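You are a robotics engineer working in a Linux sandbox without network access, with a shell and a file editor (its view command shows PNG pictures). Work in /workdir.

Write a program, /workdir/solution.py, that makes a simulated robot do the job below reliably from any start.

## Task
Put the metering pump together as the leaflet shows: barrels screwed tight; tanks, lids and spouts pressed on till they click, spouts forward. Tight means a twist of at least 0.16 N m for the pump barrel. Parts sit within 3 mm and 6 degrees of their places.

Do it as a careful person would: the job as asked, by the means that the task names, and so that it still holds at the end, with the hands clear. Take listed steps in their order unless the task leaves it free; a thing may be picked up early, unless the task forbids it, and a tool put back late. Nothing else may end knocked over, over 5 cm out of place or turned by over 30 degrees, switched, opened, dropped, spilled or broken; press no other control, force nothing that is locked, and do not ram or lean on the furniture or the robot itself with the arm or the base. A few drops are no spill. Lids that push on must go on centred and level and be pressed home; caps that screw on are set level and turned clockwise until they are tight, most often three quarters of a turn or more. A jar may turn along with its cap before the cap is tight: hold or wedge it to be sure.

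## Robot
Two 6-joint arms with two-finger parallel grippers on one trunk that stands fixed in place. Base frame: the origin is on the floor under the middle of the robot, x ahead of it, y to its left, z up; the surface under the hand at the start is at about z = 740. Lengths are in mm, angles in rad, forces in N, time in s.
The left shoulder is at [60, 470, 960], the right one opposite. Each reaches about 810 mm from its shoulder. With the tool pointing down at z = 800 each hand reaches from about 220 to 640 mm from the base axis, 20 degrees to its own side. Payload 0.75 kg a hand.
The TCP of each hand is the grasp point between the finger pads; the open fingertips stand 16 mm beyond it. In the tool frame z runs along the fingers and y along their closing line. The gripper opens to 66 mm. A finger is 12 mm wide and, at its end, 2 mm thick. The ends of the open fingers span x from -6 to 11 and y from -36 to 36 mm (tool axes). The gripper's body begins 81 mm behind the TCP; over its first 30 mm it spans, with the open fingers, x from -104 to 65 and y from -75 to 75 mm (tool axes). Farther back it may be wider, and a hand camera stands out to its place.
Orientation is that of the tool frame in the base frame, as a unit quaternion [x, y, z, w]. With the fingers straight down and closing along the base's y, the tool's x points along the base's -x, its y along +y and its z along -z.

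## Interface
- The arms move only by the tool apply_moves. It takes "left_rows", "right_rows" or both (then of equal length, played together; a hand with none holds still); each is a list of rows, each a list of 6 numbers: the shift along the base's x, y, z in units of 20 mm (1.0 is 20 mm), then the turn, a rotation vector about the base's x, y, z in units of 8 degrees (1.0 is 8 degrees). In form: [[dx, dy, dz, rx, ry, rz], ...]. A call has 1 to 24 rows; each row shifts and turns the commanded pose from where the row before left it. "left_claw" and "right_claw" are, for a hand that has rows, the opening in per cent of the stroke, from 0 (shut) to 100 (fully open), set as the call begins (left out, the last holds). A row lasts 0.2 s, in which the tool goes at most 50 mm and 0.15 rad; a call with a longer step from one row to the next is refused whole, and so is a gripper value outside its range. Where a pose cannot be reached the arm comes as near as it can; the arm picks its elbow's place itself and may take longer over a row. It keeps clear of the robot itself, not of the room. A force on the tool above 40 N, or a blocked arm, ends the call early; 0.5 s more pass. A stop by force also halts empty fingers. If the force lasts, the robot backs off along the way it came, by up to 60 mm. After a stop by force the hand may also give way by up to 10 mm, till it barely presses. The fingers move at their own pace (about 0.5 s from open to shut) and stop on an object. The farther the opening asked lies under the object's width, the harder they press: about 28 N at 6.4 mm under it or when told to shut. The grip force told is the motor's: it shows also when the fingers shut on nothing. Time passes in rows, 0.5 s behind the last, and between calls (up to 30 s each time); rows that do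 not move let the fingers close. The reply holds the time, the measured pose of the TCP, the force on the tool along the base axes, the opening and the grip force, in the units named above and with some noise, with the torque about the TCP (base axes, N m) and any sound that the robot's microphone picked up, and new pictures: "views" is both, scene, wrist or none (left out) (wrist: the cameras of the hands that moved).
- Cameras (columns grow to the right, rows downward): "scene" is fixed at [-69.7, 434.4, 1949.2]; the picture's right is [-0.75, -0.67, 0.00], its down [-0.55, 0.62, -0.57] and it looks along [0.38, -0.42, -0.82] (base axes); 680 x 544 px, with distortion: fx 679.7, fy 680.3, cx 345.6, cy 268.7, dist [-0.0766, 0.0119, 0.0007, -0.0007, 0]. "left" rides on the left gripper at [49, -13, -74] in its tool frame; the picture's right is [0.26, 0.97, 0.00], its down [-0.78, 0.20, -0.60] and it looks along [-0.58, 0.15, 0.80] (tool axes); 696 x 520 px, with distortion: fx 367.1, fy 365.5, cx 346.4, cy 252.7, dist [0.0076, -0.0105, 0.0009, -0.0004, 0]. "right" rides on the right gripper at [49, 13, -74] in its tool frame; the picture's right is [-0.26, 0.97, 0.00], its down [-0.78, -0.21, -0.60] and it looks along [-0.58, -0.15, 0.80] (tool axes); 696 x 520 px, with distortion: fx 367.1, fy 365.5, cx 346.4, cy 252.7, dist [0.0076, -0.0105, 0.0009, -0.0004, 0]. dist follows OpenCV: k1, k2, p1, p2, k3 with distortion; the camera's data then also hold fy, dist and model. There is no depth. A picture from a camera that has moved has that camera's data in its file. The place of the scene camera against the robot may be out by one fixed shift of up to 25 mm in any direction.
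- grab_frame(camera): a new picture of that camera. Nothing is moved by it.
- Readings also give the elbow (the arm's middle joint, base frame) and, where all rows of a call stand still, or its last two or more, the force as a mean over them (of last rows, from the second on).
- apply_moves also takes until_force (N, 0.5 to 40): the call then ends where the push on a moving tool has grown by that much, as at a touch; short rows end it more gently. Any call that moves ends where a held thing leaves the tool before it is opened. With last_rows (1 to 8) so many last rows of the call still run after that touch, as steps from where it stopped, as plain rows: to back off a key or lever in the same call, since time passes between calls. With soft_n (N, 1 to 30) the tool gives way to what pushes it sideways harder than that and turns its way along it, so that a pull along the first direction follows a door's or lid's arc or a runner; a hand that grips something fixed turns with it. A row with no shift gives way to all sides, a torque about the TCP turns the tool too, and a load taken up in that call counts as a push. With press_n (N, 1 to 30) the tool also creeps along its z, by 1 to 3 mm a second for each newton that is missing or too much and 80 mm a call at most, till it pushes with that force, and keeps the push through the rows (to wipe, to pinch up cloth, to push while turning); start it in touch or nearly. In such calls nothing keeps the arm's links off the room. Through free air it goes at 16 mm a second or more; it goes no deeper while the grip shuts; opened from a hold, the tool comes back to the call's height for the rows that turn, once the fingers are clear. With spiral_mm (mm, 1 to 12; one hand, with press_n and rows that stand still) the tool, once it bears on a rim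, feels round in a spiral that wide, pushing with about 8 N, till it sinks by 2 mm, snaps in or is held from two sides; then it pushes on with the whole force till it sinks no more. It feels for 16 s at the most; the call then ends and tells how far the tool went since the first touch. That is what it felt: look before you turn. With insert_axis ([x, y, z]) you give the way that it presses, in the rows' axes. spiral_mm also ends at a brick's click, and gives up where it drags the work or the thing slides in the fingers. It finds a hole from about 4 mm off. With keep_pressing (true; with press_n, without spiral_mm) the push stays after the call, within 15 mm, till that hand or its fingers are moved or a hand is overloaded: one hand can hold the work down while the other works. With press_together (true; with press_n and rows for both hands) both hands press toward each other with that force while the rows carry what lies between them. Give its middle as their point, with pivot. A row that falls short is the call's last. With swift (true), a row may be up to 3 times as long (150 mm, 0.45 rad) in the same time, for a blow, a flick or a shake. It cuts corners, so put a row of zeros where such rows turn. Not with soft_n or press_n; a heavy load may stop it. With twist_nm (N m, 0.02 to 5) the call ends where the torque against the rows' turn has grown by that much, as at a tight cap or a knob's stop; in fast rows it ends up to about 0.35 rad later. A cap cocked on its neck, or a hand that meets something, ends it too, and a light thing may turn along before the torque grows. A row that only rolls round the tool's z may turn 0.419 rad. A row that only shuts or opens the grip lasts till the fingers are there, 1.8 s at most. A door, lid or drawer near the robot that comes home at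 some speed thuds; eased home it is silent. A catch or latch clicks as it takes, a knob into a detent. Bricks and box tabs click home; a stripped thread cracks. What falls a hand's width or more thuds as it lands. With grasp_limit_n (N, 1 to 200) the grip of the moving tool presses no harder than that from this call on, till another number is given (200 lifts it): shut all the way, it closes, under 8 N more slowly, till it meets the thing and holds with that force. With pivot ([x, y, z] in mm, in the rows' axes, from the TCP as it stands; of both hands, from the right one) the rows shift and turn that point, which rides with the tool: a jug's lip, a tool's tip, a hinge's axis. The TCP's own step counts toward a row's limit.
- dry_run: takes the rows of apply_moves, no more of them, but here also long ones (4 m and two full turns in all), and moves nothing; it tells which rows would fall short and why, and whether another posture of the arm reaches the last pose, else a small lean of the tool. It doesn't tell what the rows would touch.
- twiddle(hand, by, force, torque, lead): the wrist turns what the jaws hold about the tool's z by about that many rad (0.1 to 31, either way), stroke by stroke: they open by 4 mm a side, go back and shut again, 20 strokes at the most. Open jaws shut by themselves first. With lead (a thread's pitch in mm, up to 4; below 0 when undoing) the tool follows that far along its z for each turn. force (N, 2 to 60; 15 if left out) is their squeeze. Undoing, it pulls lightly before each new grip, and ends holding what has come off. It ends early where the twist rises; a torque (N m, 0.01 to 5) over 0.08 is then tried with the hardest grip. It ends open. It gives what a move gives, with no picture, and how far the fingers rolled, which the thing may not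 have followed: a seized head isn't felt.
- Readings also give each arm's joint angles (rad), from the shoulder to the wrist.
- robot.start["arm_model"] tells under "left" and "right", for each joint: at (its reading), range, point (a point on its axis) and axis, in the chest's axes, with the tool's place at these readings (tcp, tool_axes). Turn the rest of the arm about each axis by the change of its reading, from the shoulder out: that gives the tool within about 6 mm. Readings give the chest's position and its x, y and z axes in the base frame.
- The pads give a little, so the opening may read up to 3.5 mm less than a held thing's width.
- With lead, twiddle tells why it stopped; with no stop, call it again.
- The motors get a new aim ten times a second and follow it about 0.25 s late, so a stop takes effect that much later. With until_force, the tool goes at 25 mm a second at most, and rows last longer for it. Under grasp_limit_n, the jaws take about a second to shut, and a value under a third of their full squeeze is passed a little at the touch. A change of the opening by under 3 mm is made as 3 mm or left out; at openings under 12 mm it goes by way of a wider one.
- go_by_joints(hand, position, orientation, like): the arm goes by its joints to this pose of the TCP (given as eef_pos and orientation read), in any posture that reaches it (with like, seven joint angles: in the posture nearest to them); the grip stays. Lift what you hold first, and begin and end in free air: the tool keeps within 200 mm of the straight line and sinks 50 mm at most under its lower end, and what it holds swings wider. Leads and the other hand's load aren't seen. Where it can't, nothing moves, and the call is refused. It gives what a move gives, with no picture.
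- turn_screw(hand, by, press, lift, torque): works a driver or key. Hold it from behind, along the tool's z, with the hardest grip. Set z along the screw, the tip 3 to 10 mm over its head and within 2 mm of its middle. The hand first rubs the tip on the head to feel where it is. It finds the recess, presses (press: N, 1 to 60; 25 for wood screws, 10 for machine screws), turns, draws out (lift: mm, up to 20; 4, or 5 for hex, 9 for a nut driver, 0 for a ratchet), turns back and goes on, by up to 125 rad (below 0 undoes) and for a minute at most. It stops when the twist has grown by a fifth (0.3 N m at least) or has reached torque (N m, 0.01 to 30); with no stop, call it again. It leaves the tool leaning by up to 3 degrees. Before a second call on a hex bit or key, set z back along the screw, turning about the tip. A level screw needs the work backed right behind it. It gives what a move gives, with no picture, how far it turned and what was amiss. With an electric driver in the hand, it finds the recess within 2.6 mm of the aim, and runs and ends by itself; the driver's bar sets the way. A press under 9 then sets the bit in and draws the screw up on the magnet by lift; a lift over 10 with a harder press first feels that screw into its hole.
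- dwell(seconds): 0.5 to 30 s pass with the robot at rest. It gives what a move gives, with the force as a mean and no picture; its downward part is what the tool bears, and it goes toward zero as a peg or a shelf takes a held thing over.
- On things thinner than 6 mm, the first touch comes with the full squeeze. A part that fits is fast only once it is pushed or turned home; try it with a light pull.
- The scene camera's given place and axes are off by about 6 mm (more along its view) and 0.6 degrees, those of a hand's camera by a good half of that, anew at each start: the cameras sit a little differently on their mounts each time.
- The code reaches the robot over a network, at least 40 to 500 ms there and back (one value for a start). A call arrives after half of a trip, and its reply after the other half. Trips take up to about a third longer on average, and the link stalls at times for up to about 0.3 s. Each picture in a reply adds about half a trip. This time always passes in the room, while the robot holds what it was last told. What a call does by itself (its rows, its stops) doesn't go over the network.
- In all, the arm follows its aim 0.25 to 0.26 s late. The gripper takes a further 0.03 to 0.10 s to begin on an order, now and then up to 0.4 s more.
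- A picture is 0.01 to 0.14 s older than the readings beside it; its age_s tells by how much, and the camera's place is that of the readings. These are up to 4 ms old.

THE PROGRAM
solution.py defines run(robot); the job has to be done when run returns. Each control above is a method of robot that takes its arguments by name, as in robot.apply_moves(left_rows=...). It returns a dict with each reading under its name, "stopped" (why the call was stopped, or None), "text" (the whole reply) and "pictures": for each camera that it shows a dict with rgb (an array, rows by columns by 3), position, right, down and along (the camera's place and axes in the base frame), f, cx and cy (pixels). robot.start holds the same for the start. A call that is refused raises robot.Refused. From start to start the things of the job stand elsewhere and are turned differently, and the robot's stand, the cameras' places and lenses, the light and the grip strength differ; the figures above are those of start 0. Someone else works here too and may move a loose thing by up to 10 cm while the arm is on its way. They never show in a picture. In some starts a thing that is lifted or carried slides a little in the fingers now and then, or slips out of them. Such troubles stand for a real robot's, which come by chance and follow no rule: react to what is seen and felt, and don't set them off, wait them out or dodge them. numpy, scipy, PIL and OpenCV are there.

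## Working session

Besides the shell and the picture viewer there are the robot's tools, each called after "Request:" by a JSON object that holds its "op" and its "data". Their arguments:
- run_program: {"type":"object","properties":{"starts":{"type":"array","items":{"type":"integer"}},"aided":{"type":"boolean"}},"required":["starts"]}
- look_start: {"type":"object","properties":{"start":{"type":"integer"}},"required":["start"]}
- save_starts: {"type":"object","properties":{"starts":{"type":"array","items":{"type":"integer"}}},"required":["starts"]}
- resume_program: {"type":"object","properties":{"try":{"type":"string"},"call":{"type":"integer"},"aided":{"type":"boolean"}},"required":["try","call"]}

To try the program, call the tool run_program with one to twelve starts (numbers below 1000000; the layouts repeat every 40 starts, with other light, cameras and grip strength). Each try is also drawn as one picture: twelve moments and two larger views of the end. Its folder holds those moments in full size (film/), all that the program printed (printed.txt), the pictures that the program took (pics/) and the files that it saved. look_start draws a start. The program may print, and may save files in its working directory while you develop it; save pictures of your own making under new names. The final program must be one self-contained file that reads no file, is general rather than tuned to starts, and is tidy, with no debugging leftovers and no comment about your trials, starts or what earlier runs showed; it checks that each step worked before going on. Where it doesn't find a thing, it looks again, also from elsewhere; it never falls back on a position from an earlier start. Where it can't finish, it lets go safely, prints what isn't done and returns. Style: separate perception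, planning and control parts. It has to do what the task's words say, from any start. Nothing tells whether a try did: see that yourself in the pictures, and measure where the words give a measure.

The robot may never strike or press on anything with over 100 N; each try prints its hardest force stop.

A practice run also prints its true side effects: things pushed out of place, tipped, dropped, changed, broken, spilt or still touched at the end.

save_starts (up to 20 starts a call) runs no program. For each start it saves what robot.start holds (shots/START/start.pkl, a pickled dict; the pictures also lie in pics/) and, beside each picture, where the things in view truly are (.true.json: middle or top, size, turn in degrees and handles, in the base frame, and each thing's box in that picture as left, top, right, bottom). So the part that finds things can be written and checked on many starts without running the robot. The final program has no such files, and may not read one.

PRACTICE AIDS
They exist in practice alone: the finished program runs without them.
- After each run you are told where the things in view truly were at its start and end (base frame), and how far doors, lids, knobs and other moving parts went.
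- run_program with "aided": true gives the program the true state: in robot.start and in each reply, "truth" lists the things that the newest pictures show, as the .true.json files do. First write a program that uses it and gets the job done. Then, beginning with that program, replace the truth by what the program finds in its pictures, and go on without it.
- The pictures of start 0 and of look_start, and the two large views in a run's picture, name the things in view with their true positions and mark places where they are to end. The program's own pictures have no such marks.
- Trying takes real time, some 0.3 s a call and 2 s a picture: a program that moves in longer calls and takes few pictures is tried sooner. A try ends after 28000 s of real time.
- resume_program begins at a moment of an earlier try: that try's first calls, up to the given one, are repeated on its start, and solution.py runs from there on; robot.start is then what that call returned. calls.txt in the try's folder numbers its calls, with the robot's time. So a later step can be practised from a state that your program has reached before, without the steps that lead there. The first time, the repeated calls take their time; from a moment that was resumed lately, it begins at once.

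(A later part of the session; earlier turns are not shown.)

```bash
cd /workdir; cat src/f_space.py src/f2_plan.py
```

```text
from e_kinematics import *
# =============================================================================================
# Planning: clearance and paths
# =============================================================================================


def box_corners(low, high):
    return np.array(list(itertools.product(*zip(low, high))), float)


class Hulls:
    """Convex pieces of the hand's half with y above 0; the other half is their mirror image."""

    def __init__(self, pieces):
        planes = [np.unique(ConvexHull(corners).equations.round(4), axis=0) for corners in pieces]
        self.corners, self.planes = np.vstack(pieces), np.vstack(planes)
        self.starts = np.cumsum([0] + [len(p) for p in planes[:-1]])

    def distance(self, points):
        beyond = self.planes[:, :3] @ points.T + self.planes[:, 3:]
        return np.maximum.reduceat(beyond, self.starts).min(initial=np.inf)


FINGERS = Hulls([*FINGER, np.array([(-34, 7, -62), (27, 9, -55), (27, 26, -55), (-28, 26, -62),
                                    *box_corners((-24, 10, -81), (22, 30, -80))])])
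PALM = Hulls([box_corners((-23, -75, -104), (23, 75, -78)),
              box_corners((-30, -28, -215), (28, 28, -100)),
              np.vstack([box_corners((44, -25, -94), (66, 25, -72)), box_corners((20, -8, -108), (24, 8, -92))]),
              np.vstack([box_corners((-104, -24, -135), (-60, 24, -86)), box_corners((-26, -18, -152), (-22, 18, -122))])])
FOREARM_RADIUS, WRIST_RADIUS = 38.0, 50.0
DECK_EDGE = np.array([120.0, -130.0])       # x and z of the front edge of the robot's deck, from a shoulder


def hand_distances(points, opening):
    """How far points in tool axes are from the fingers and from the rest of the hand."""
    points = points[(np.abs(points - [-20, 0, -100]) < [130, 115, 155]).all(1)]
    points[:, 1] = np.abs(points[:, 1])
    return FINGERS.distance(points - Y * opening / 2), PALM.distance(points)


def deck_gap(q):
    """How far the wrist and the hand are from the deck that the arms stand on."""
    joints, _, tool = arm_chain(q)
    beyond = np.vstack([joints[-1], tool[:3, 3], move(tool, PALM.corners)])[:, ::2] - DECK_EDGE
    gaps = np.linalg.norm(np.maximum(beyond, 0), axis=1) + np.minimum(beyond.max(1), 0)
    return min(gaps[0] - WRIST_RADIUS, gaps.min())


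class Space:
    """The things that a hand has to keep clear of."""

    FAR = 35.0

    def __init__(self, bodies):
        self.points = np.vstack([move(T, shape.surface) for shape, T in bodies])
        boxes = [(inverse(T), low, high) for shape, T in bodies for low, high in zip(shape.low, shape.high)]
        self.frames, self.low, self.high = (np.reshape([box[k] for box in boxes], size)
                                            for k, size in enumerate(((-1, 4, 4), (-1, 3), (-1, 3))))

    def _box_distance(self, points):
        local = self.frames[:, :3, :3] @ points.T + self.frames[:, :3, 3:]
        return np.maximum(self.low[..., None] - local, local - self.high[..., None]).max(1).min(initial=np.inf)

    def hand_clearances(self, tool, opening):
        """Clearance of the fingers and of the rest of the hand."""
        distances = hand_distances(move(inverse(tool), self.points), opening)
        corners = FINGERS.corners + Y * opening / 2
        corners = np.vstack([corners, corners * [1, -1, 1]]), PALM.corners
        return [min(d, self._box_distance(move(tool, c)), self.FAR) for d, c in zip(distances, corners)]

    def part_clearance(self, shape, T):
        local = move(inverse(T), self.points)
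        local = local[((local - shape.centre) ** 2).sum(1) < (shape.bound + self.FAR) ** 2]
        return min(shape.distance(local).min(initial=self.FAR), self._box_distance(move(T, shape.surface[::2])))

    def forearm_clearance(self, elbow, wrist):
        span, out = elbow - wrist, self.points - wrist
        along = np.clip(out @ span / (span @ span), 0, 1)
        return min(np.linalg.norm(out - along[:, None] * span, axis=1).min(),
                   self._box_distance(wrist[None])) - FOREARM_RADIUS

    def clearance(self, kinematics, q, opening, load=None, floor=-np.inf):
        """Clearance of the arm in a posture, also over a floor; load is a held shape and its pose in tool axes."""
        tool = kinematics.tool(q)
        outermost = [PALM.corners, [(0, side * opening / 2, 16) for side in (1, -1)]]
        gaps = [*self.hand_clearances(tool, opening), self.forearm_clearance(*kinematics.links(q)[1:]), deck_gap(q) + 15]
        if load:
            outermost.append(move(load[1], load[0].surface[::4]))
            gaps.append(self.part_clearance(load[0], tool @ load[1]))
        return min(*gaps, move(tool, np.vstack(outermost))[:, 2].min() - floor)

    def lift(self, shape, T, least):
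        """How far straight up a shape has to go to be clear."""
        return next((up for up in np.arange(least, 70, 4) if self.part_clearance(shape, shifted(T, Z * up)) > 8), least)


def line(kinematics, start, end, step=8.0):
    """Postures along the straight way between two tool poses; None if it leaves the arm's reach."""
    change = difference(end, start)
    count = int(max(np.linalg.norm(change[:3]), 200 * np.linalg.norm(change[3:])) / step) + 1
    path = kinematics.solve(np.array([displaced(start, change * (k + 1) / count) for k in range(count)]))
    return path if in_range(path, -0.04).all() and np.abs(np.diff(path, axis=0)).max(initial=0) < 0.5 else None


def sweep(start, end, step=35.0):
    """Postures between two postures, about a step (mm) apart at the hand."""
    count = int(np.linalg.norm((end - start) * [600, 600, 450, 220, 220, 200]) / step) + 1
    return np.linspace(start, end, count + 1)[1:]


def route(kinematics, space, start, end, opening, load=None):
    """Postures to sweep through for a clear way from start to end, over all loose parts if it can be; or None."""

    def gap(q, floor=-np.inf):
        return space.clearance(kinematics, q, opening, load, floor)

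    def clear(first, last, margin, floor=-np.inf):
        return all(gap(q, floor) > margin for q in sweep(first, last, 15.0)[:-1])

    def exits(q):
        """Ways out of a posture, up or back, with what they cost."""
        tool, margin, found = kinematics.tool(q), min(gap(q) - 3, 12), [(0, q)]
        inward = unit((kinematics.shoulder - tool)[:3, 3] * [1, 1, 0])
        for way, extra in ((Z, 0), (-tool[:3, 2], 20), (unit(Z + inward / 2), 30), (unit(Z + inward), 40), (inward, 80)):
            last = q
            for distance in (40, 80, 120, 160, 210):
                via = kinematics.solve(shifted(tool, way * distance))
                if not (in_range(via) and clear(last, via, margin) and gap(via) > margin):
                    break
                found.append((distance + extra, via))
                last = via
        return found

    if min(gap(start, HEADROOM), gap(end, HEADROOM)) > 20 and clear(start, end, 20, HEADROOM):
        return [end]
    ends = exits(start), exits(end)
    for margin, floor in ((20, HEADROOM), (20, -np.inf), (11, -np.inf)):
        pairs = itertools.product(*([way for way in ways if gap(way[1], floor) > margin] for ways in ends))
        for (out, first), (back, last) in sorted(pairs, key=lambda pair: pair[0][0] + pair[1][0])[:150]:
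            if clear(first, last, margin, floor):
                return [first] * (out > 0) + [last] + [end] * (back > 0)
    return None


def hand_attitudes(azimuths, pitches):
    """Tool axes that lean from straight down by each pitch toward each azimuth."""
    return np.array([rot_z(azimuth) @ rot_y(-pitch) @ DOWN for azimuth in azimuths for pitch in pitches])


def straightness(q):
    """0 for a well bent elbow and wrist, and 1 for each of them that is straight."""
    return ramp(q[..., 2], 0.85, 0.4) ** 2 + ramp(q[..., 4], 0.7, 0.2) ** 2


def posture_cost(q):
    """Low for postures in the middle of the ranges, with the wrist little twisted."""
    return np.where(in_range(q), 0.5 * q[..., 3] ** 2 + 0.12 * q[..., 5] ** 2 + 3 * straightness(q), np.inf)


def viewpoint(kinematics, space, target, distance, opening, load=None, turn=0.0, pitch=0.0):
    """A clear posture from which the camera sees a target beside the fingers; or None.

    The hand is as nearly as it can be turned and pitched as asked against the arm's plane.
    """
    out = target - kinematics.shoulder[:3, 3]
    turns, pitches = np.radians(np.arange(-120, 121, 15)), np.radians(np.arange(-30, 61, 7.5))
    tools = np.tile(pose(), (len(turns) * len(pitches), 1, 1))
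    tools[:, :3, :3] = hand_attitudes(math.atan2(out[1], out[0]) + turns, pitches)
    spot = move(kinematics.mount, unit(np.array([0, -0.33, 1])) * distance)
    tools[:, :3, 3] = target - tools[:, :3, :3] @ spot
    postures = kinematics.solve(tools)
    cost = 0.3 * posture_cost(postures) + (2 * (turns[:, None] - turn) ** 2 + 6 * (pitches - pitch) ** 2).ravel()
    for k in np.argsort(cost)[:np.isfinite(cost).sum()]:
        if space.clearance(kinematics, postures[k], opening, load, HEADROOM) > 24:
            return postures[k]
    return None
from f_space import *
# =============================================================================================
# Planning: grasps and transfers
# =============================================================================================

FULL_OPENING, PAD_MIDDLE = 66.0, 2.5
LEAST_SWING = math.radians(45)      # of a stroke that screws a barrel in
TURNS = np.array([pose(R=rot_z(angle)) for angle in np.radians(np.arange(0, 360, 15))])


@dataclass(eq=False)
class Grasp:
    tool: np.ndarray        # in the part's frame
    pads: np.ndarray        # where they press, in tool axes
    width: float
    opening: float          # of the fingers on their way to and from the part
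    back: np.ndarray        # how the open hand draws back to be clear of the part, in tool axes
    cost: float

    def standoff(self, tool):
        return tool @ pose(self.back)


@dataclass(eq=False)
class Station:
    """Where a part can be taken or left, in any of some poses that are as good as one another."""
    poses: np.ndarray
    lift: float             # how far straight up the part has to go from there
    swing: float = 0.0      # how far clockwise the hand has to be able to turn it there
    cost: float = 0.0
    side: int = None        # of the pump, if this is a seat

    def stages(self, part_poses, grasp_tools):
        """The tool's poses while it holds the part here."""
        tools = part_poses @ grasp_tools
        turns = np.linspace(0, -self.swing, 4)[1:] if self.swing else []
        return [tools, pose(Z * self.lift) @ tools] + [part_poses @ pose(R=rot_z(a)) @ grasp_tools for a in turns]


def same_poses(kind, T):
    """The poses that cannot be told from one."""
    return T @ (TURNS if kind.round else TURNS[::12] if kind is YOKE else TURNS[:1])


def seat_station(world, part, side):
    kind, seat = part.kind, world.seat(part.kind, side)
    lift = Space(world.bodies(part)).lift(kind.shape, seat, kind.entry + 9)
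    return Station(same_poses(kind, seat), lift, LEAST_SWING * (kind.family == "barrel"), side=side)


def rest_stations(world, part, ups):
    """Where a part can be left for a while on the free board, with one of some directions up."""
    kind, space, spots = part.kind, Space(world.bodies(part)), []
    for up in ups:
        if up is Z:
            step, attitudes = (48, kind.resting(Z, 30)) if kind is SPOUT else (32, kind.resting(Z, 20)[:9])
            spots += itertools.product(range(-117, 180, step), range(-288, 289, step), attitudes)
        else:
            spots += itertools.product(range(-70, 150, 70), range(-315, 316, 70), kind.resting(up, 30))
    poses = (shifted(attitude, [x, y, 0]) for x, y, attitude in spots)
    return [Station(same_poses(kind, T), 20, cost=2 + (tilt_of(T) > 1 or kind.family == "piston")) for T in poses
            if (np.abs(move(T, kind.shape.surface)[:, :2] - [35, 0]) < [160, 430]).all()
            and space.part_clearance(kind.shape, shifted(T, Z * 19)) > 13.5]


def steady_ups(kind, T):
    """A part may be left upright and, if it is not upright now, on its nearest side."""
    side = max((up for up in kind.ups if abs(up[2]) < 0.5), key=lambda up: T[2, :3] @ up)
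    return [Z] if tilt_of(T) < 0.7 else [Z, side]


def way_back(points, least, directions):
    """An opening, and a shift in one of some directions, that free the hand from a part's points; or None."""
    for opening, direction in itertools.product(np.minimum(least + np.array([0, 3, 8, 16]), FULL_OPENING), directions):
        for distance in range(0, 130, 10):
            gap = min(hand_distances(points - direction * distance, opening))
            if gap > 18:
                return opening, direction * distance
            if gap < 3.5:
                break
    return None


def sight_cost(kind, azimuth, pitch):
    """The camera sees a held part best from below, and a spout's turn when its outlet is near but not in front."""
    cost = pitch ** 2 + 1.5 * min(max(-pitch, 0), 0.6)
    if kind is SPOUT:
        cost += 3 * math.sin(azimuth) ** 2 + 3 * (math.cos(azimuth) > 0.7 and -0.1 < pitch < 0.55)
    return cost


@functools.cache
def grasps_of(kind):
    """Ways to take a part, with the fingers closing across its axis, also if it is turned a little otherwise."""
    azimuths = [0] if kind.round else [-11, -6, 6, 11, *range(0, 360, 15)]
    pitches = [*range(-170, 181, 10), 35, 45, 55] if kind.round else [-45, -30, -15, 0, 15, 25, 35, 42, 50, 60, 75, 90, 110, 125]
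    surface = kind.shape.surface
    blurred = surface if kind.round else np.vstack([surface @ rot_z(-0.06), surface @ rot_z(0.06)])
    grasps = []
    for rank, (height, width, depth) in enumerate(kind.grips):
        pads = np.array([PAD_MIDDLE, 0, depth])
        for azimuth, pitch in itertools.product(np.radians(azimuths), np.radians(pitches)):
            attitude = hand_attitudes([azimuth], [pitch])[0]
            tool = pose(Z * height - attitude @ pads, attitude)
            fingers, palm = hand_distances(move(inverse(tool), blurred), width)
            directions = [unit(-attitude[:, 2] * [1, 0, 1]) @ attitude] * (math.cos(azimuth) > 0.9) + [-Z]
            if fingers > -0.8 and palm > 6 and (way := way_back(move(inverse(tool), surface), width + kind.play, directions)):
                grasps.append(Grasp(tool, pads, width, *way, 0.5 * rank + sight_cost(kind, azimuth, pitch)))
    return grasps


def reach_costs(kinematics, station, grasps):
    """For each grasp and each pose of the station, how awkward it is to reach (inf if it cannot be)."""
    stages = station.stages(station.poses[None], np.array([grasp.tool for grasp in grasps])[:, None])
    stages.append(stages[0] @ np.array([pose(grasp.back) for grasp in grasps])[:, None])
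    postures = kinematics.solve(np.array(stages))
    lowest = (stages[0][..., 2, :3] @ PALM.corners.T).min(-1) + stages[0][..., 2, 3]
    steady = (np.abs(postures - postures[0]) < 1.2 + station.swing).all((0, 3))
    return np.where(steady & (lowest > TABLE_TOP), posture_cost(postures).max(0), np.inf)


def crowding_cost(kinematics, space, stages):
    """How tight it is for the hand in some poses, each with an opening (inf if it would touch)."""
    cost = 0.0
    for tool, opening in stages:
        q, (fingers, palm) = kinematics.solve(tool), space.hand_clearances(tool, opening)
        palm = min(palm, deck_gap(q) + 4)
        if fingers < 2 or palm < 7 or space.forearm_clearance(*kinematics.links(q)[1:]) < 10:
            return np.inf
        cost = max(cost, ramp(-fingers, -8, 0) + 2 * ramp(-palm, -20, -5))
    return cost


@dataclass
class Visit:
    """An arm with a grasp at a station."""
    arm: object
    grasp: Grasp
    station: Station
    pose: np.ndarray        # of the part

    @property
    def tool(self):
        return self.pose @ self.grasp.tool

    @property
    def stages(self):
        """The poses that the hand goes through here, with its widest opening in each."""
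        tool, lifted, *swung = self.station.stages(self.pose, self.grasp.tool)
        return [(T, self.grasp.opening) for T in (tool, self.grasp.standoff(tool), *swung)] + [(lifted, self.grasp.width)]

    @property
    def failures(self):
        """How often a step went wrong with this hand in nearly the same pose."""
        return sum(np.linalg.norm(difference(self.tool, tool) / [25, 25, 25, 0.3, 0.3, 0.3]) < 1 for tool in self.arm.failed)

    def clearance(self, space):
        kinematics = self.arm.kinematics
        return min(space.clearance(kinematics, kinematics.solve(tool), opening) for tool, opening in self.stages)


@dataclass
class Way:
    visits: list            # taking and leaving, in turn
    cost: float


class Transfer:
    """Finds how to bring a part to a goal, setting it down on the way where one grasp will not do."""

    def __init__(self, arms, kind, space, held=None):
        self.space, self.kind, self.held = space, kind, held
        self.grasps = {arm: grasps_of(kind) + ([held[1]] if held and held[0] is arm else []) for arm in arms}
        self.holds = [(arm, grasp) for arm in arms for grasp in self.grasps[arm]]
        self.grasp_costs = np.array([grasp.cost for _, grasp in self.holds])
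        self.stations, self.costs, self.best, self.checked = [], [], np.zeros((0, len(self.holds))), set()

    def plan(self, start, goal, find_rests):
        """The part's best way, or None. The longer it searches, the more a better way has to gain."""
        self._add([start, goal])
        if self.held:
            self.best[0] = [0 if hold == self.held else np.inf for hold in self.holds]
        best = Way([], np.inf)
        for stops in range(3):
            if best.cost < 4.5 * stops:
                break
            if stops == 1:
                self._add(find_rests())
            gain = 0.0
            while (chain := self._cheapest_chain(stops, best.cost - gain)):
                cost, links = chain
                cost += sum(self._confirm(*link) for link in links[bool(self.held):])
                if cost < best.cost:
                    best = Way([self._visit(*link) for link in links], cost)
                gain += 0.004
        return best if best.visits else None

    def _add(self, stations):
        costs = [np.vstack([reach_costs(arm.kinematics, station, grasps) for arm, grasps in self.grasps.items()])
                 for station in stations]
        self.stations += stations
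        self.costs += costs
        self.best = np.vstack([self.best] + [cost.min(1) for cost in costs])

    def _cheapest_chain(self, stops, limit):
        """Its cost as far as it is known, and pairs of indices (station, hold) for each taking and leaving."""
        rests = self.best[2:]
        if stops and not len(rests):
            return None
        to_go, levels = self.best[1] + self.grasp_costs, []
        for _ in range(stops):
            leave = rests + to_go
            arrive = rests + (leave.min(1) + [station.cost for station in self.stations[2:]])[:, None]
            levels.insert(0, (arrive, leave))
            to_go = arrive.min(0) + self.grasp_costs
        hold = (self.best[0] + to_go).argmin()
        cost, links = self.best[0][hold] + to_go[hold], [(0, hold)]
        for arrive, leave in levels:
            rest = arrive[:, hold].argmin()
            links += [(rest + 2, hold), (rest + 2, hold := leave[rest].argmin())]
        return (cost, links + [(1, hold)]) if cost < limit else None

    def _visit(self, station, hold):
        return Visit(*self.holds[hold], self.stations[station], self.stations[station].poses[self.costs[station][hold].argmin()])

    def _confirm(self, station, hold):
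        """Adds crowding and failures to the cheapest ways to make a visit; gives how much its cost has risen."""
        costs, before = self.costs[station][hold], self.best[station, hold]
        while (key := (station, hold, costs.argmin())) not in self.checked and np.isfinite(costs.min()):
            self.checked.add(key)
            visit = self._visit(station, hold)
            costs[key[2]] += 0.7 * visit.failures ** 2 + crowding_cost(visit.arm.kinematics, self.space, visit.stages)
        self.best[station, hold] = costs.min()
        return costs.min() - before if np.isfinite(before) else np.inf


def plan_way(arms, world, part, goal, held=None, ignoring=(), direct=False):
    """The best way to a goal for a part that stands somewhere or is held by (arm, grasp); or None."""
    kind, space = part.kind, Space(world.bodies(part, *ignoring))
    now = held[0].tool @ inverse(held[1].tool) if held else part.pose
    start = Station(same_poses(kind, now), space.lift(kind.shape, now, 25))
    return Transfer(arms, kind, space, held).plan(
        start, goal, lambda: [] if direct else rest_stations(world, part, steady_ups(kind, now)))


def plan_rest(arms, world, part, near, held=None, suits=lambda station: True):
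    """The best way to one of the suitable rests that are nearest to a point; or None.

    A held part that cannot be brought to a steady pose is put down as it hangs.
    """
    now = held[0].tool @ inverse(held[1].tool) if held else part.pose
    for ups in [steady_ups(part.kind, now)] + [[now[2, :3]]] * bool(held):
        stations = sorted(rest_stations(world, part, ups), key=lambda station: np.linalg.norm(station.poses[0, :3, 3] - near))
        ways = (plan_way(arms, world, part, station, held, direct=True) for station in stations if suits(station))
        if found := list(itertools.islice(filter(None, ways), 20)):
            return min(found, key=lambda way: way.cost)
    return None


def plan_room(arms, world, part, goal):
    """The loose part that is most in another's way, and a way for it to a rest where it is not; or None."""
    loose = [other for other in world.loose_parts() if other is not part and other.kind.family != "piston"]
    wanted = plan_way(arms, world, part, goal, ignoring=loose)
    if not wanted or not loose:
        return None

    def room(shape, T):
        space = Space([(shape, T)])
        return min(min(visit.clearance(space), space.part_clearance(part.kind.shape, visit.pose)) for visit in wanted.visits)

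    blocker = min(loose, key=lambda other: room(*other.body))
    way = plan_rest(arms, world, blocker, blocker.centre, suits=lambda s: room(blocker.kind.shape, s.poses[0]) > 30)
    return way and (blocker, way)


def socket_viewpoint(kinematics, view, hover, opening, load, supports, bodies, mouth):
    """A tool pose above or beside a hovering one, from which most of a socket shows past the held part."""
    space, best = Space(bodies), (-np.inf, shifted(hover, 16 * Z))
    out = unit(-hover[:3, 0] * [1, 1, 0])
    for up, ahead, aside in itertools.product((16, 45), (0, -25, 25, -50, 50), (0, -45, 45)):
        shift = ahead * out + aside * np.cross(Z, out)
        tools = [shifted(hover, up * Z + share * shift) for share in (0, 0.5, 1)]
        postures = kinematics.solve(np.array(tools))
        if in_range(postures).all() and min(space.clearance(kinematics, q, opening, load) for q in postures) > 16:
            others = bodies + [(load[0], tools[-1] @ load[1])]
            shows = outline_near(view, tools[-1] @ kinematics.mount, supports, others, mouth)
            best = max(best, (shows * (1 - (up + np.linalg.norm(shift)) / 170), tools[-1]), key=itemgetter(0))
    return best[1]
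```

```bash
cd /workdir; cat src/g_control.py src/h_hands.py src/i_lookout.py
```

```text
from f2_plan import *
# =============================================================================================
# Control: moving an arm with soft joints
# =============================================================================================


class Trouble(Exception):
    """A step that did not work."""


def camera_pose(picture):
    axes = np.array([picture["right"], picture["down"], picture["along"]]).T
    return pose(picture["position"], Rotation.from_matrix(axes).as_matrix())


class Arm:
    """Sends an arm along postures. The commands lead each joint by its friction and its load."""

    STIFFNESS = np.array([90, 300, 700, 100, 300, 50]) * 1000.0       # N mm per rad
    FRICTION = np.array([2, 7.5, 5, 2, 3, 2]) / 1000                  # rad of lag without a load
    GEAR_LOSS = np.array([0, 0.48, 0.6, 0, 0, 0])                     # more lag, as a share of the sag
    RUN_UP = np.array([4, 12, 7, 5, 5, 5]) / 1000                     # rad

    def __init__(self, robot, hand):
        self.robot, self.hand, start = robot, hand, robot.start
        self.origin = np.round(np.add(start["chest position"], start["arm_model"][hand]["point"][1]))
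        self._read(start)
        mount = inverse(shifted(arm_chain(self.q)[2], self.origin)) @ camera_pose(start["pictures"][hand])
        self.lighting = Lighting()
        shift = finger_shift(View(start["pictures"][hand], mount, self.lighting), pose(), self.opening)
        self.kinematics = Kinematics(pose(self.origin), shifted(mount, -shift))
        self.heard, self.view = "", None
        self.pops, self.failed = [], []     # tool poses at which a catch was heard to let go, and a step went wrong
        outward = rot_z(math.copysign(0.3, self.origin[1]))
        self.parked = arm_joints(pose(outward @ [330, 0, 130], outward @ DOWN))
        self._let_be()

    @property
    def tool(self):
        return self.kinematics.tool(self.q)

    def _read(self, reply):
        """Takes in the readings; the pose reading adds a digit to the joint readings."""
        self.reply, hand = reply, self.hand
        coarse = np.array(reply[f"{hand}_joint angles"])[[0, 1, 3, 4, 5, 6]] * JOINT_SIGNS[hand]
        read = pose(reply[f"{hand}_eef_pos"] - self.origin, Rotation.from_quat(reply[f"{hand}_orientation"]).as_matrix())
        weight, slopes = spread(0.06, 0.04), jacobian(coarse)
        self.q = coarse + np.linalg.solve(slopes.T @ weight @ slopes + np.eye(6) / 0.0005 ** 2,
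                                          slopes.T @ weight @ difference(read, arm_chain(coarse)[2]))
        self.opening, self.squeeze = reply[f"{hand}_gripper_width"], reply[f"{hand}_finger_force"]
        self.force = np.array(reply.get(f"{hand}_mean force", reply[f"{hand}_wrist_force"]))
        self.torque = np.array(reply[f"{hand}_wrist_torque"])

    def _let_be(self):
        """The robot's command now is the one that holds the arm where it stands."""
        self.wanted, self.way = self.q, np.zeros(6)
        self.aim = self._aim_at(self.q, 0 * Z)

    def _aim_at(self, q, push):
        sag = weight_torques(q) / self.STIFFNESS
        load = jacobian(q)[:3].T @ (self.kinematics.shoulder[:3, :3].T @ push) / self.STIFFNESS
        return arm_chain(q - sag + load + self.way * (self.FRICTION + self.GEAR_LOSS * np.abs(sag)))[2]

    def _rows_to(self, aim):
        step = difference(aim, self.aim)
        count = int(max(np.linalg.norm(step[:3]) / 48, np.linalg.norm(step[3:]) / 0.145)) + 1
        self.aim = aim
        return [(np.r_[step[:3] / 20, np.degrees(step[3:]) / 8] / count).tolist()] * count

    def _send(self, rows, **options):
        while rows:
            cut = len(rows) if len(rows) <= 24 else min(24, len(rows) - 4)
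            batch, rows = rows[:cut], rows[cut:]
            extras = {key: value for key, value in options.items() if key != "views" or not rows}
            try:
                self._read(self.robot.apply_moves(**{f"{self.hand}_rows": batch}, **extras))
            except self.robot.Refused as refusal:
                self._let_be()
                raise Trouble(f"a move was refused ({refusal})") from None
            self.heard += (sound := str(self.reply.get("heard") or ""))
            self.pops += [self.tool] * ("pop" in sound)
            shortfalls = re.findall(r"short by ([\d.]+) mm and ([\d.]+) rad", self.reply["text"])
            if self.reply["stopped"] or any(float(mm) > 8 or float(rad) > 0.1 for mm, rad in shortfalls):
                self._let_be()
                raise Trouble(f"the {self.hand} arm was stopped ({self.reply['stopped'] or 'out of reach'})")

    def follow(self, path, push=0 * Z, touching=False, rest=1, **options):
        """Goes through the postures. Unless the hand touches something, its lag is learnt at the end."""
        rows, reached = [], self.wanted if touching else self.q
        for k, q in enumerate(path):
            back = ((q - reached) * self.way <= 0) & (np.abs(q - reached) > 1e-3)
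            self.way = np.where(back, np.sign(q - reached), self.way)
            if k == 0 and back[1:3].any():
                rows += self._rows_to(self._aim_at(reached, push))
            rows += self._rows_to(self._aim_at(q, push))
            reached = np.where((q - reached) * self.way > 0, q, reached)
        self.wanted = path[-1]
        self._send(rows + [[0.0] * 6] * rest, **options)
        if not touching:
            lag = difference(self._aim_at(self.q, push), self.aim)
            self.aim = displaced(self.aim, lag * [1, 1, 1, 0.6, 0.6, 0.6])

    def press(self, tool, push, **options):
        """Holds a tool pose against something, with a force."""
        self.wanted = self.kinematics.solve(tool)
        self._send(self._rows_to(self._aim_at(self.wanted, push)) + [[0.0] * 6] * 2, **options)

    def glide(self, tool, step=8.0, **options):
        """Goes straight to a tool pose."""
        start = self.kinematics.tool(self.wanted) if options.get("touching") else self.tool
        path = line(self.kinematics, start, tool, step)
        if path is None:
            raise Trouble(f"a place is out of the {self.hand} arm's reach")
        self.follow(path, **options)

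    def advance(self, shift, **options):
        """Shifts the wanted pose on, whatever the hand may touch."""
        self.glide(shifted(self.kinematics.tool(self.wanted), shift), touching=True, rest=0, **options)

    def settle(self, tool, point, tolerance):
        """Comes down to a tool pose again and again, until a point (in tool axes) is over its place.

        Each joint makes a short run-up, so that its friction acts the same way every time and further on.
        """
        self.way = np.where(self.kinematics.solve(shifted(tool, -3 * Z)) > self.kinematics.solve(tool), 1, -1)
        offset, run_up = 0 * Z, self.way * self.RUN_UP
        for gain in (0.9, 0.7, 0.6, 0.5, 0.4, 0.4, 0.4, 0.4):
            wanted = self.kinematics.solve(shifted(tool, offset))
            if not in_range(wanted, 0):
                break
            self.wanted, self.way = wanted, -self.way
            rows = self._rows_to(self._aim_at(wanted - run_up, 0 * Z)) + [[0.0] * 6]
            self.way = -self.way
            for share in (1, 0.6, 0.3, 0):
                rows += self._rows_to(self._aim_at(wanted - share * run_up, 0 * Z))
            self._send(rows)
            miss = move(self.tool, point) - move(tool, point)
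            trace('    settle', miss, np.degrees(difference(self.tool, tool)[3:])) #dev
            if np.linalg.norm(miss * [1, 1, 0.2]) < tolerance:
                break
            offset = offset - gain * np.clip(miss, -4, 4)
        self.wanted, self.aim = self.q, self._aim_at(self.q, 0 * Z)

    def set_opening(self, opening):
        """Opens the fingers that far, or shuts them on something, and waits till they have done so."""
        for _ in range(3):
            before = self.opening
            self._send([[0.0] * 6] * 2, **{f"{self.hand}_claw": min(100.0, 100 * opening / FULL_OPENING)})
            if abs(self.opening - opening) < 2 or (self.squeeze > 15 and abs(self.opening - before) < 0.5):
                break

    def look(self):
        """A view from the hand's camera, with the arm at rest."""
        self._send([[0.0] * 6], views="wrist")
        self.view = View(self.reply["pictures"][self.hand], self.kinematics.camera(self.q), self.lighting)
        self.view.hide_fingers(self.tool, self.opening)
        return self.view
from g_control import *
# =============================================================================================
# Control: taking, carrying and leaving parts
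# =============================================================================================


class Hands:
    """Both arms, of which one works at a time while the other is parked."""

    def __init__(self, robot, world):
        self.arms, self.world = [Arm(robot, hand) for hand in ("left", "right")], world
        self.arm = None         # the one that is not parked
        self.part = None        # what it holds
        self.planned = None     # the grasp as it was planned
        self.anchor = None      # as it was last measured against something that the part stood on
        self.grasp = None       # and as it was last seen

    @property
    def hold(self):
        """The held part's pose in tool axes."""
        return inverse(self.grasp.tool)

    @property
    def load(self):
        return (self.part.kind.shape, self.hold) if self.part else None

    @property
    def held_pose(self):
        return self.arm.tool @ self.hold

    def travel(self, arm, posture, opening=None):
        """Takes an arm to a posture along a clear way. Empty fingers are set to an opening first."""
        if not in_range(posture, -0.04):
            raise Trouble(f"a place is out of the {arm.hand} arm's reach")
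        if self.arm not in (None, arm):
            self.park()
        self.arm, space = arm, Space(self.world.bodies())
        if opening and abs(opening - arm.opening) > 2:
            arm.set_opening(opening)

        def route_between(start, end):
            return route(arm.kinematics, space, start, end, arm.opening, self.load)

        way = route_between(arm.q, posture)
        if way is None:
            halves = route_between(arm.q, arm.parked), route_between(arm.parked, posture)
            if None in halves:
                raise Trouble(f"there is no clear way for the {arm.hand} arm")
            way = halves[0] + halves[1]
        arm.follow(np.vstack([sweep(*leg) for leg in zip([arm.q, *way], way)]))
        self.check_grip()

    def park(self):
        if self.arm:
            self.travel(self.arm, self.arm.parked)
        self.arm = None

    def look_at(self, arm, target, distance, turn=0.0, pitch=0.0):
        """A view of a target from above the loose parts, or None if the arm cannot get one."""
        posture = viewpoint(arm.kinematics, Space(self.world.bodies()), target, distance, FULL_OPENING,
                            self.load if arm is self.arm else None, math.radians(turn), math.radians(pitch))
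        if posture is None:
            return None
        self.travel(arm, posture)
        if not self.part and arm.opening < FULL_OPENING - 3:
            arm.set_opening(FULL_OPENING)
        return arm.look()

    def grip(self, part, visit):
        """Shuts the fingers on a part where it is now seen to be."""
        arm, grasp, world = visit.arm, visit.grasp, self.world
        spin = inverse(part.pose) @ visit.pose
        self.travel(arm, arm.kinematics.solve(grasp.standoff(visit.tool)), grasp.opening)
        fit, merit = refit(arm.look(), part, world.bodies(part), [6, 6, 0.8], [rocking(part.pose), rocking(part.pose), 4])
        if merit is not None and merit < 0.22 and not part.found_again:
            part.lose()
            raise Trouble(f"the {part.kind.name} is no longer where it was")
        part.pose = fit.pose @ spin
        tool = part.pose @ grasp.tool
        if np.linalg.norm((grasp.standoff(tool) - arm.tool)[:3, 3]) > 2:
            arm.glide(grasp.standoff(tool))
        arm.glide(tool @ pose(unit(grasp.back) * 5), step=10)
        arm.glide(tool, step=3)
        trace('   reached', difference(arm.tool, tool) * [1, 1, 1, 57, 57, 57]) #dev
        miss = np.linalg.norm((tool - arm.tool)[:3, 3])
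        if miss > 8:
            arm.glide(grasp.standoff(tool))
            for other in world.loose_parts(part.centre, 130):
                other.lose()
            raise Trouble(f"something is in the way to the {part.kind.name}")
        if miss > 2:
            arm.settle(tool, grasp.pads, 1.2)
        arm.set_opening(0)
        trace('   shut', arm.opening, grasp.width, arm.squeeze, difference(arm.tool, tool) * [1, 1, 1, 57, 57, 57]) #dev
        if not -4 < arm.opening - grasp.width < 2:
            arm.set_opening(grasp.opening)
            arm.glide(grasp.standoff(tool))
            part.lose()
            raise Trouble(f"the fingers did not shut on the {part.kind.name}")
        hold = inverse(arm.tool) @ part.pose
        middle = move(hold, Z * ((grasp.pads - hold[:3, 3]) @ hold[:3, 2]))
        hold = shifted(turned(hold, align(hold[:3, 2], unit(hold[:3, 2] * [1, 0, 1])), middle), -Y * middle[1])
        self.part, self.planned, part.pose = part, grasp, None
        self.grasp = self.anchor = replace(grasp, tool=inverse(hold))
        self.measure_hold(arm.look(), self.held_pose[2, 3], 0.8)

    def take(self, part, visit):
        self.grip(part, visit)
        self.arm.glide(shifted(self.arm.tool, Z * visit.station.lift), step=5)
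        self.arm.pops.clear()
        self.watch()

    def check_grip(self):
        if self.part and not -4.5 < self.arm.opening - self.grasp.width < 6:
            part, self.part.last, self.part = self.part, move(self.held_pose, self.part.kind.shape.centre), None
            raise Trouble(f"the {part.kind.name} slipped out of the fingers")

    def watch(self):
        """Sees how the part sits in the fingers now and gives the view. A slide has to show before two backgrounds."""
        arm = self.arm
        for second in (False, True):
            if second:
                arm.glide(shifted(arm.tool, Z * 18))
            view = arm.look()
            self.check_grip()
            fit, moved = fit_held(view, self.part.kind, arm.tool @ inverse(self.anchor.tool),
                                  arm.tool @ pose(self.grasp.pads), self.world.bodies())
            self.grasp = replace(self.grasp, tool=inverse(fit.pose) @ arm.tool)
            if not moved:
                return view
        self.anchor = self.grasp
        return view

    def measure_hold(self, view, height, doubt):
        """The same, and better, while the part stands at a known height."""
        fit = fit_standing(view, self.part.kind, self.held_pose, height, doubt, self.world.bodies())
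        trace('   standing', round(fit.share, 2), round(fit.found), difference(fit.pose, self.held_pose) * [1, 1, 1, 57, 57, 57]) #dev
        if fit.share > 0.2:
            self.grasp = self.anchor = replace(self.grasp, tool=inverse(fit.pose) @ self.arm.tool)

    def let_go(self):
        """Opens the fingers and draws back from the part."""
        arm, part = self.arm, self.part
        part.pose, self.part = self.held_pose, None
        arm.set_opening(self.grasp.opening)
        arm.glide(self.grasp.standoff(arm.tool))

    def get_clear(self):
        """After a step went wrong, lets go of a held part that is fast, or lifts it out of whatever it may be in."""
        if self.part and (self.part.mounted or self.world.in_thread(self.part.kind, self.held_pose)):
            self.let_go()
        self.check_grip()
        if self.part:
            shape, T, space = self.part.kind.shape, self.held_pose, Space(self.world.bodies())
            if space.part_clearance(shape, T) < 8:
                self.arm.glide(shifted(self.arm.tool, Z * space.lift(shape, T, 15)), step=4)
            self.watch()
from h_hands import *
# =============================================================================================
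# Control: looking around
# =============================================================================================

TABLE_HEIGHT = 740.0
BASE_VIEWS = ((360, 0, 15), (300, -75, 10), (300, 75, 10), (270, 0, 40), (300, 35, -15), (230, -35, 25),
              (330, 45, 30), (330, -45, 30), (260, 0, 10))      # distance, turn, pitch
SEARCH_ORDER = ("tank", "lid", "barrel", "rack", "piston", "yoke", "spout", "strainer", "peg")
CLEARLY = 0.55      # merit of a find that needs no nearer look


class Lookout:
    """Takes the cameras where they have to be to find the base and the parts."""

    def __init__(self, robot, hands, world):
        self.robot, self.hands, self.world = robot, hands, world
        self.searches = 0

    def survey(self):
        """Finds the base, calibrates both arms on it, and finds the leaflet and the parts."""
        world, views = self.world, []
        self._anchor_world()
        for arm in self.hands.arms:
            views += self._calibrate(arm) + self._scan(arm, 0)
        leaflet = search_leaflet(views)
        trace('  leaflet', round(leaflet.share, 2), leaflet.pose[:3, 3]) #dev
        if leaflet.share > 0.3:
            world.leaflet = LEAFLET, leaflet.pose
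        holders = [Part(RACK), Part(PEG), Part(PEG)]
        for part in sorted(world.parts + holders, key=lambda part: SEARCH_ORDER.index(part.kind.family)):
            if self._find(part, views) and part in holders:
                world.holders.append(part)
        self.find_missing(world.parts)

    def _find(self, part, views):
        """Looks for a part in some views. Where it is not made out well, nearer views are added to them."""
        places = []
        while True:
            find = find_thing(views, part.kind, self.world.bodies(part), part.last is not None)
            part.pose = find.pose
            if part.pose is None:
                return False
            if find.merit > CLEARLY or part.kind.colour == WOOD or len(places) > 2 \
                    or any(np.linalg.norm(part.centre - place) < 25 for place in places):
                return True
            places.append(part.centre)
            views += self._around(part.centre, 0, 240)

    def _overviews(self):
        """Views in the robot's frame that may show the base."""
        pictures, arms = self.robot.start["pictures"], self.hands.arms
        for arm in arms:
            arm.follow(sweep(arm.q, arm.parked))
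        for picture in (self.robot.grab_frame(camera="scene")["pictures"]["scene"], *pictures.values()):
            yield View(picture, camera_pose(picture), Lighting())
        for arm, y in itertools.product(arms, (150, 0)):
            arm.follow(sweep(arm.q, arm.kinematics.solve(pose([330, math.copysign(y, arm.origin[1]), 1020], DOWN))))
            view = arm.look()
            arm.follow(sweep(arm.q, arm.parked))
            yield view

    def _anchor_world(self):
        for view in self._overviews():
            score, base = search_base(view, TABLE_HEIGHT - TABLE_TOP + PLATE_TOP, np.array([480, 0]), 330,
                                      np.radians(np.arange(-180, 180, 6)))
            trace('  overview', round(score, 2), base[:3, 3], yaw_of(base)) #dev
            if score > 0.55:
                for arm in self.hands.arms:
                    arm.kinematics = Kinematics(inverse(base) @ arm.kinematics.shoulder, arm.kinematics.mount)
                return
        raise Trouble("the pump base was not found")

    def _calibrate(self, arm):
        """Shows the base to an arm's camera from several sides; gives the views."""
        kinematics, shots = arm.kinematics, []
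        for distance, turn, pitch in BASE_VIEWS:
            view = len(kinematics.sightings) < 6 and self.hands.look_at(arm, PLATE_TOP * Z, distance, turn, pitch)
            if not view:
                continue
            shots.append((view, arm.q))
            guess = pose()
            if len(kinematics.sightings) < 4:
                guess = search_base(view, PLATE_TOP, np.zeros(2), 90, np.radians(np.arange(-12, 13, 3)))[1]
            fit = fit_pose([view], BASE, guess, spread(30, 8), [(BOARD, guess)], (25, 16, 10, 6, 4, 3, 3))
            trace('  sighting', arm.hand, round(fit.share, 2), difference(fit.pose, pose()) * [1, 1, 1, 57, 57, 57]) #dev
            if fit.share > 0.6:
                kinematics.learn(arm.q, inverse(view.camera) @ fit.pose, fit.information)
        if len(kinematics.sightings) < 3:
            raise Trouble(f"the {arm.hand} camera did not make out the pump base")
        for view, q in shots:
            view.camera = kinematics.camera(q)
        return [view for view, _ in shots]

    def _scan(self, arm, turn):
        """Views of an arm's half of the board."""
        side = math.copysign(1, arm.origin[1])
        targets = ((-60, 180), (-60, 360), (40, 360), (40, 180), (170, 180), (170, 360))
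        return [view for x, y in targets if (view := self.hands.look_at(arm, np.array([x, side * y, 20]), 340, turn, 5))]

    def _nearer_arm(self, point):
        return min(self.hands.arms, key=lambda arm: np.linalg.norm(arm.kinematics.shoulder[:3, 3] - point))

    def _around(self, point, turn, distance=320):
        """Views of one place from several sides."""
        arm = self._nearer_arm(point)
        return [view for more, pitch in ((-55, 15), (0, 30), (0, -5), (55, 15))
                if (view := self.hands.look_at(arm, point * [1, 1, 0] + 20 * Z, distance, turn + more, pitch))]

    def find_missing(self, parts):
        """Looks for each of some parts whose place is not known: where it was, then all over the board."""
        for part in parts:
            if part.pose is not None:
                continue
            self.searches += 1
            turn = 20 * (self.searches % 3 - 1)
            if part.last is not None and self._find(part, self._around(part.last, turn)):
                continue
            for more in (40, -40):
                views = [view for arm in self.hands.arms for view in self._scan(arm, turn + more)]
                if self._find(part, views + self._around(0 * Z, turn + more)):
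                    break

    def find_base_again(self):
        """For a base that has been moved."""
        for view in self._around(self.world.base[:3, 3], 0):
            score, guess = search_base(view, PLATE_TOP, self.world.base[:2, 3], 130, np.radians(np.arange(-45, 46, 3)))
            fit = fit_pose([view], BASE, guess, spread([8, 8, 1], [0.2, 0.2, 4]), [(BOARD, pose())], (16, 10, 6, 4, 3))
            if fit.share > 0.5:
                self.world.move_base(fit.pose)
                self.world.base_astray = False
                return

    def inspect(self, part, visit):
        """Makes sure, from above, that a part and its neighbours are still in their places."""
        arm, R = visit.arm, visit.tool[:3, :3]
        out = part.centre - arm.kinematics.shoulder[:3, 3]
        turn = wrap(math.atan2(-R[1, 0], -R[0, 0]) - math.atan2(out[1], out[0]))
        view = self.hands.look_at(arm, part.centre, 250, math.degrees(turn), 10)
        for other in self.world.loose_parts(part.centre, 200) if view else []:
            if not other.found_again and self._astray(view, other, [4, 4, 1], 7):
                other.lose()
                raise Trouble(f"the {other.kind.name} is no longer where it was")

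    def check_pump(self):
        """Makes sure that the outer parts are still on; one that does not show there is looked for on the board."""
        hands, world = self.hands, self.world
        views = [view for arm in hands.arms if (view := hands.look_at(arm, move(world.base, [-10, 0, 90]), 260, 0, 25))]
        for part in world.parts:
            if part.kind.family in ("lid", "yoke", "spout") and all(self._astray(view, part, 2, 5) for view in views):
                around = [view for arm in hands.arms for view in self._scan(arm, 0)] + self._around(0 * Z, 0)
                if (fallen := find_thing(around, part.kind, world.bodies(), True).pose) is not None:
                    part.pose, part.side = fallen, None
                    raise Trouble(f"the {part.kind.name} has come off")

    def _astray(self, view, part, doubt, limit):
        """Whether a view shows that a part has left its place."""
        fit, merit = refit(view, part, self.world.bodies(part), doubt, [1, 1, 3])
        away = np.linalg.norm((fit.pose - part.pose)[:3, 3])
        return merit is not None and (merit < 0.14 or away > limit and merit > 0.4)
```

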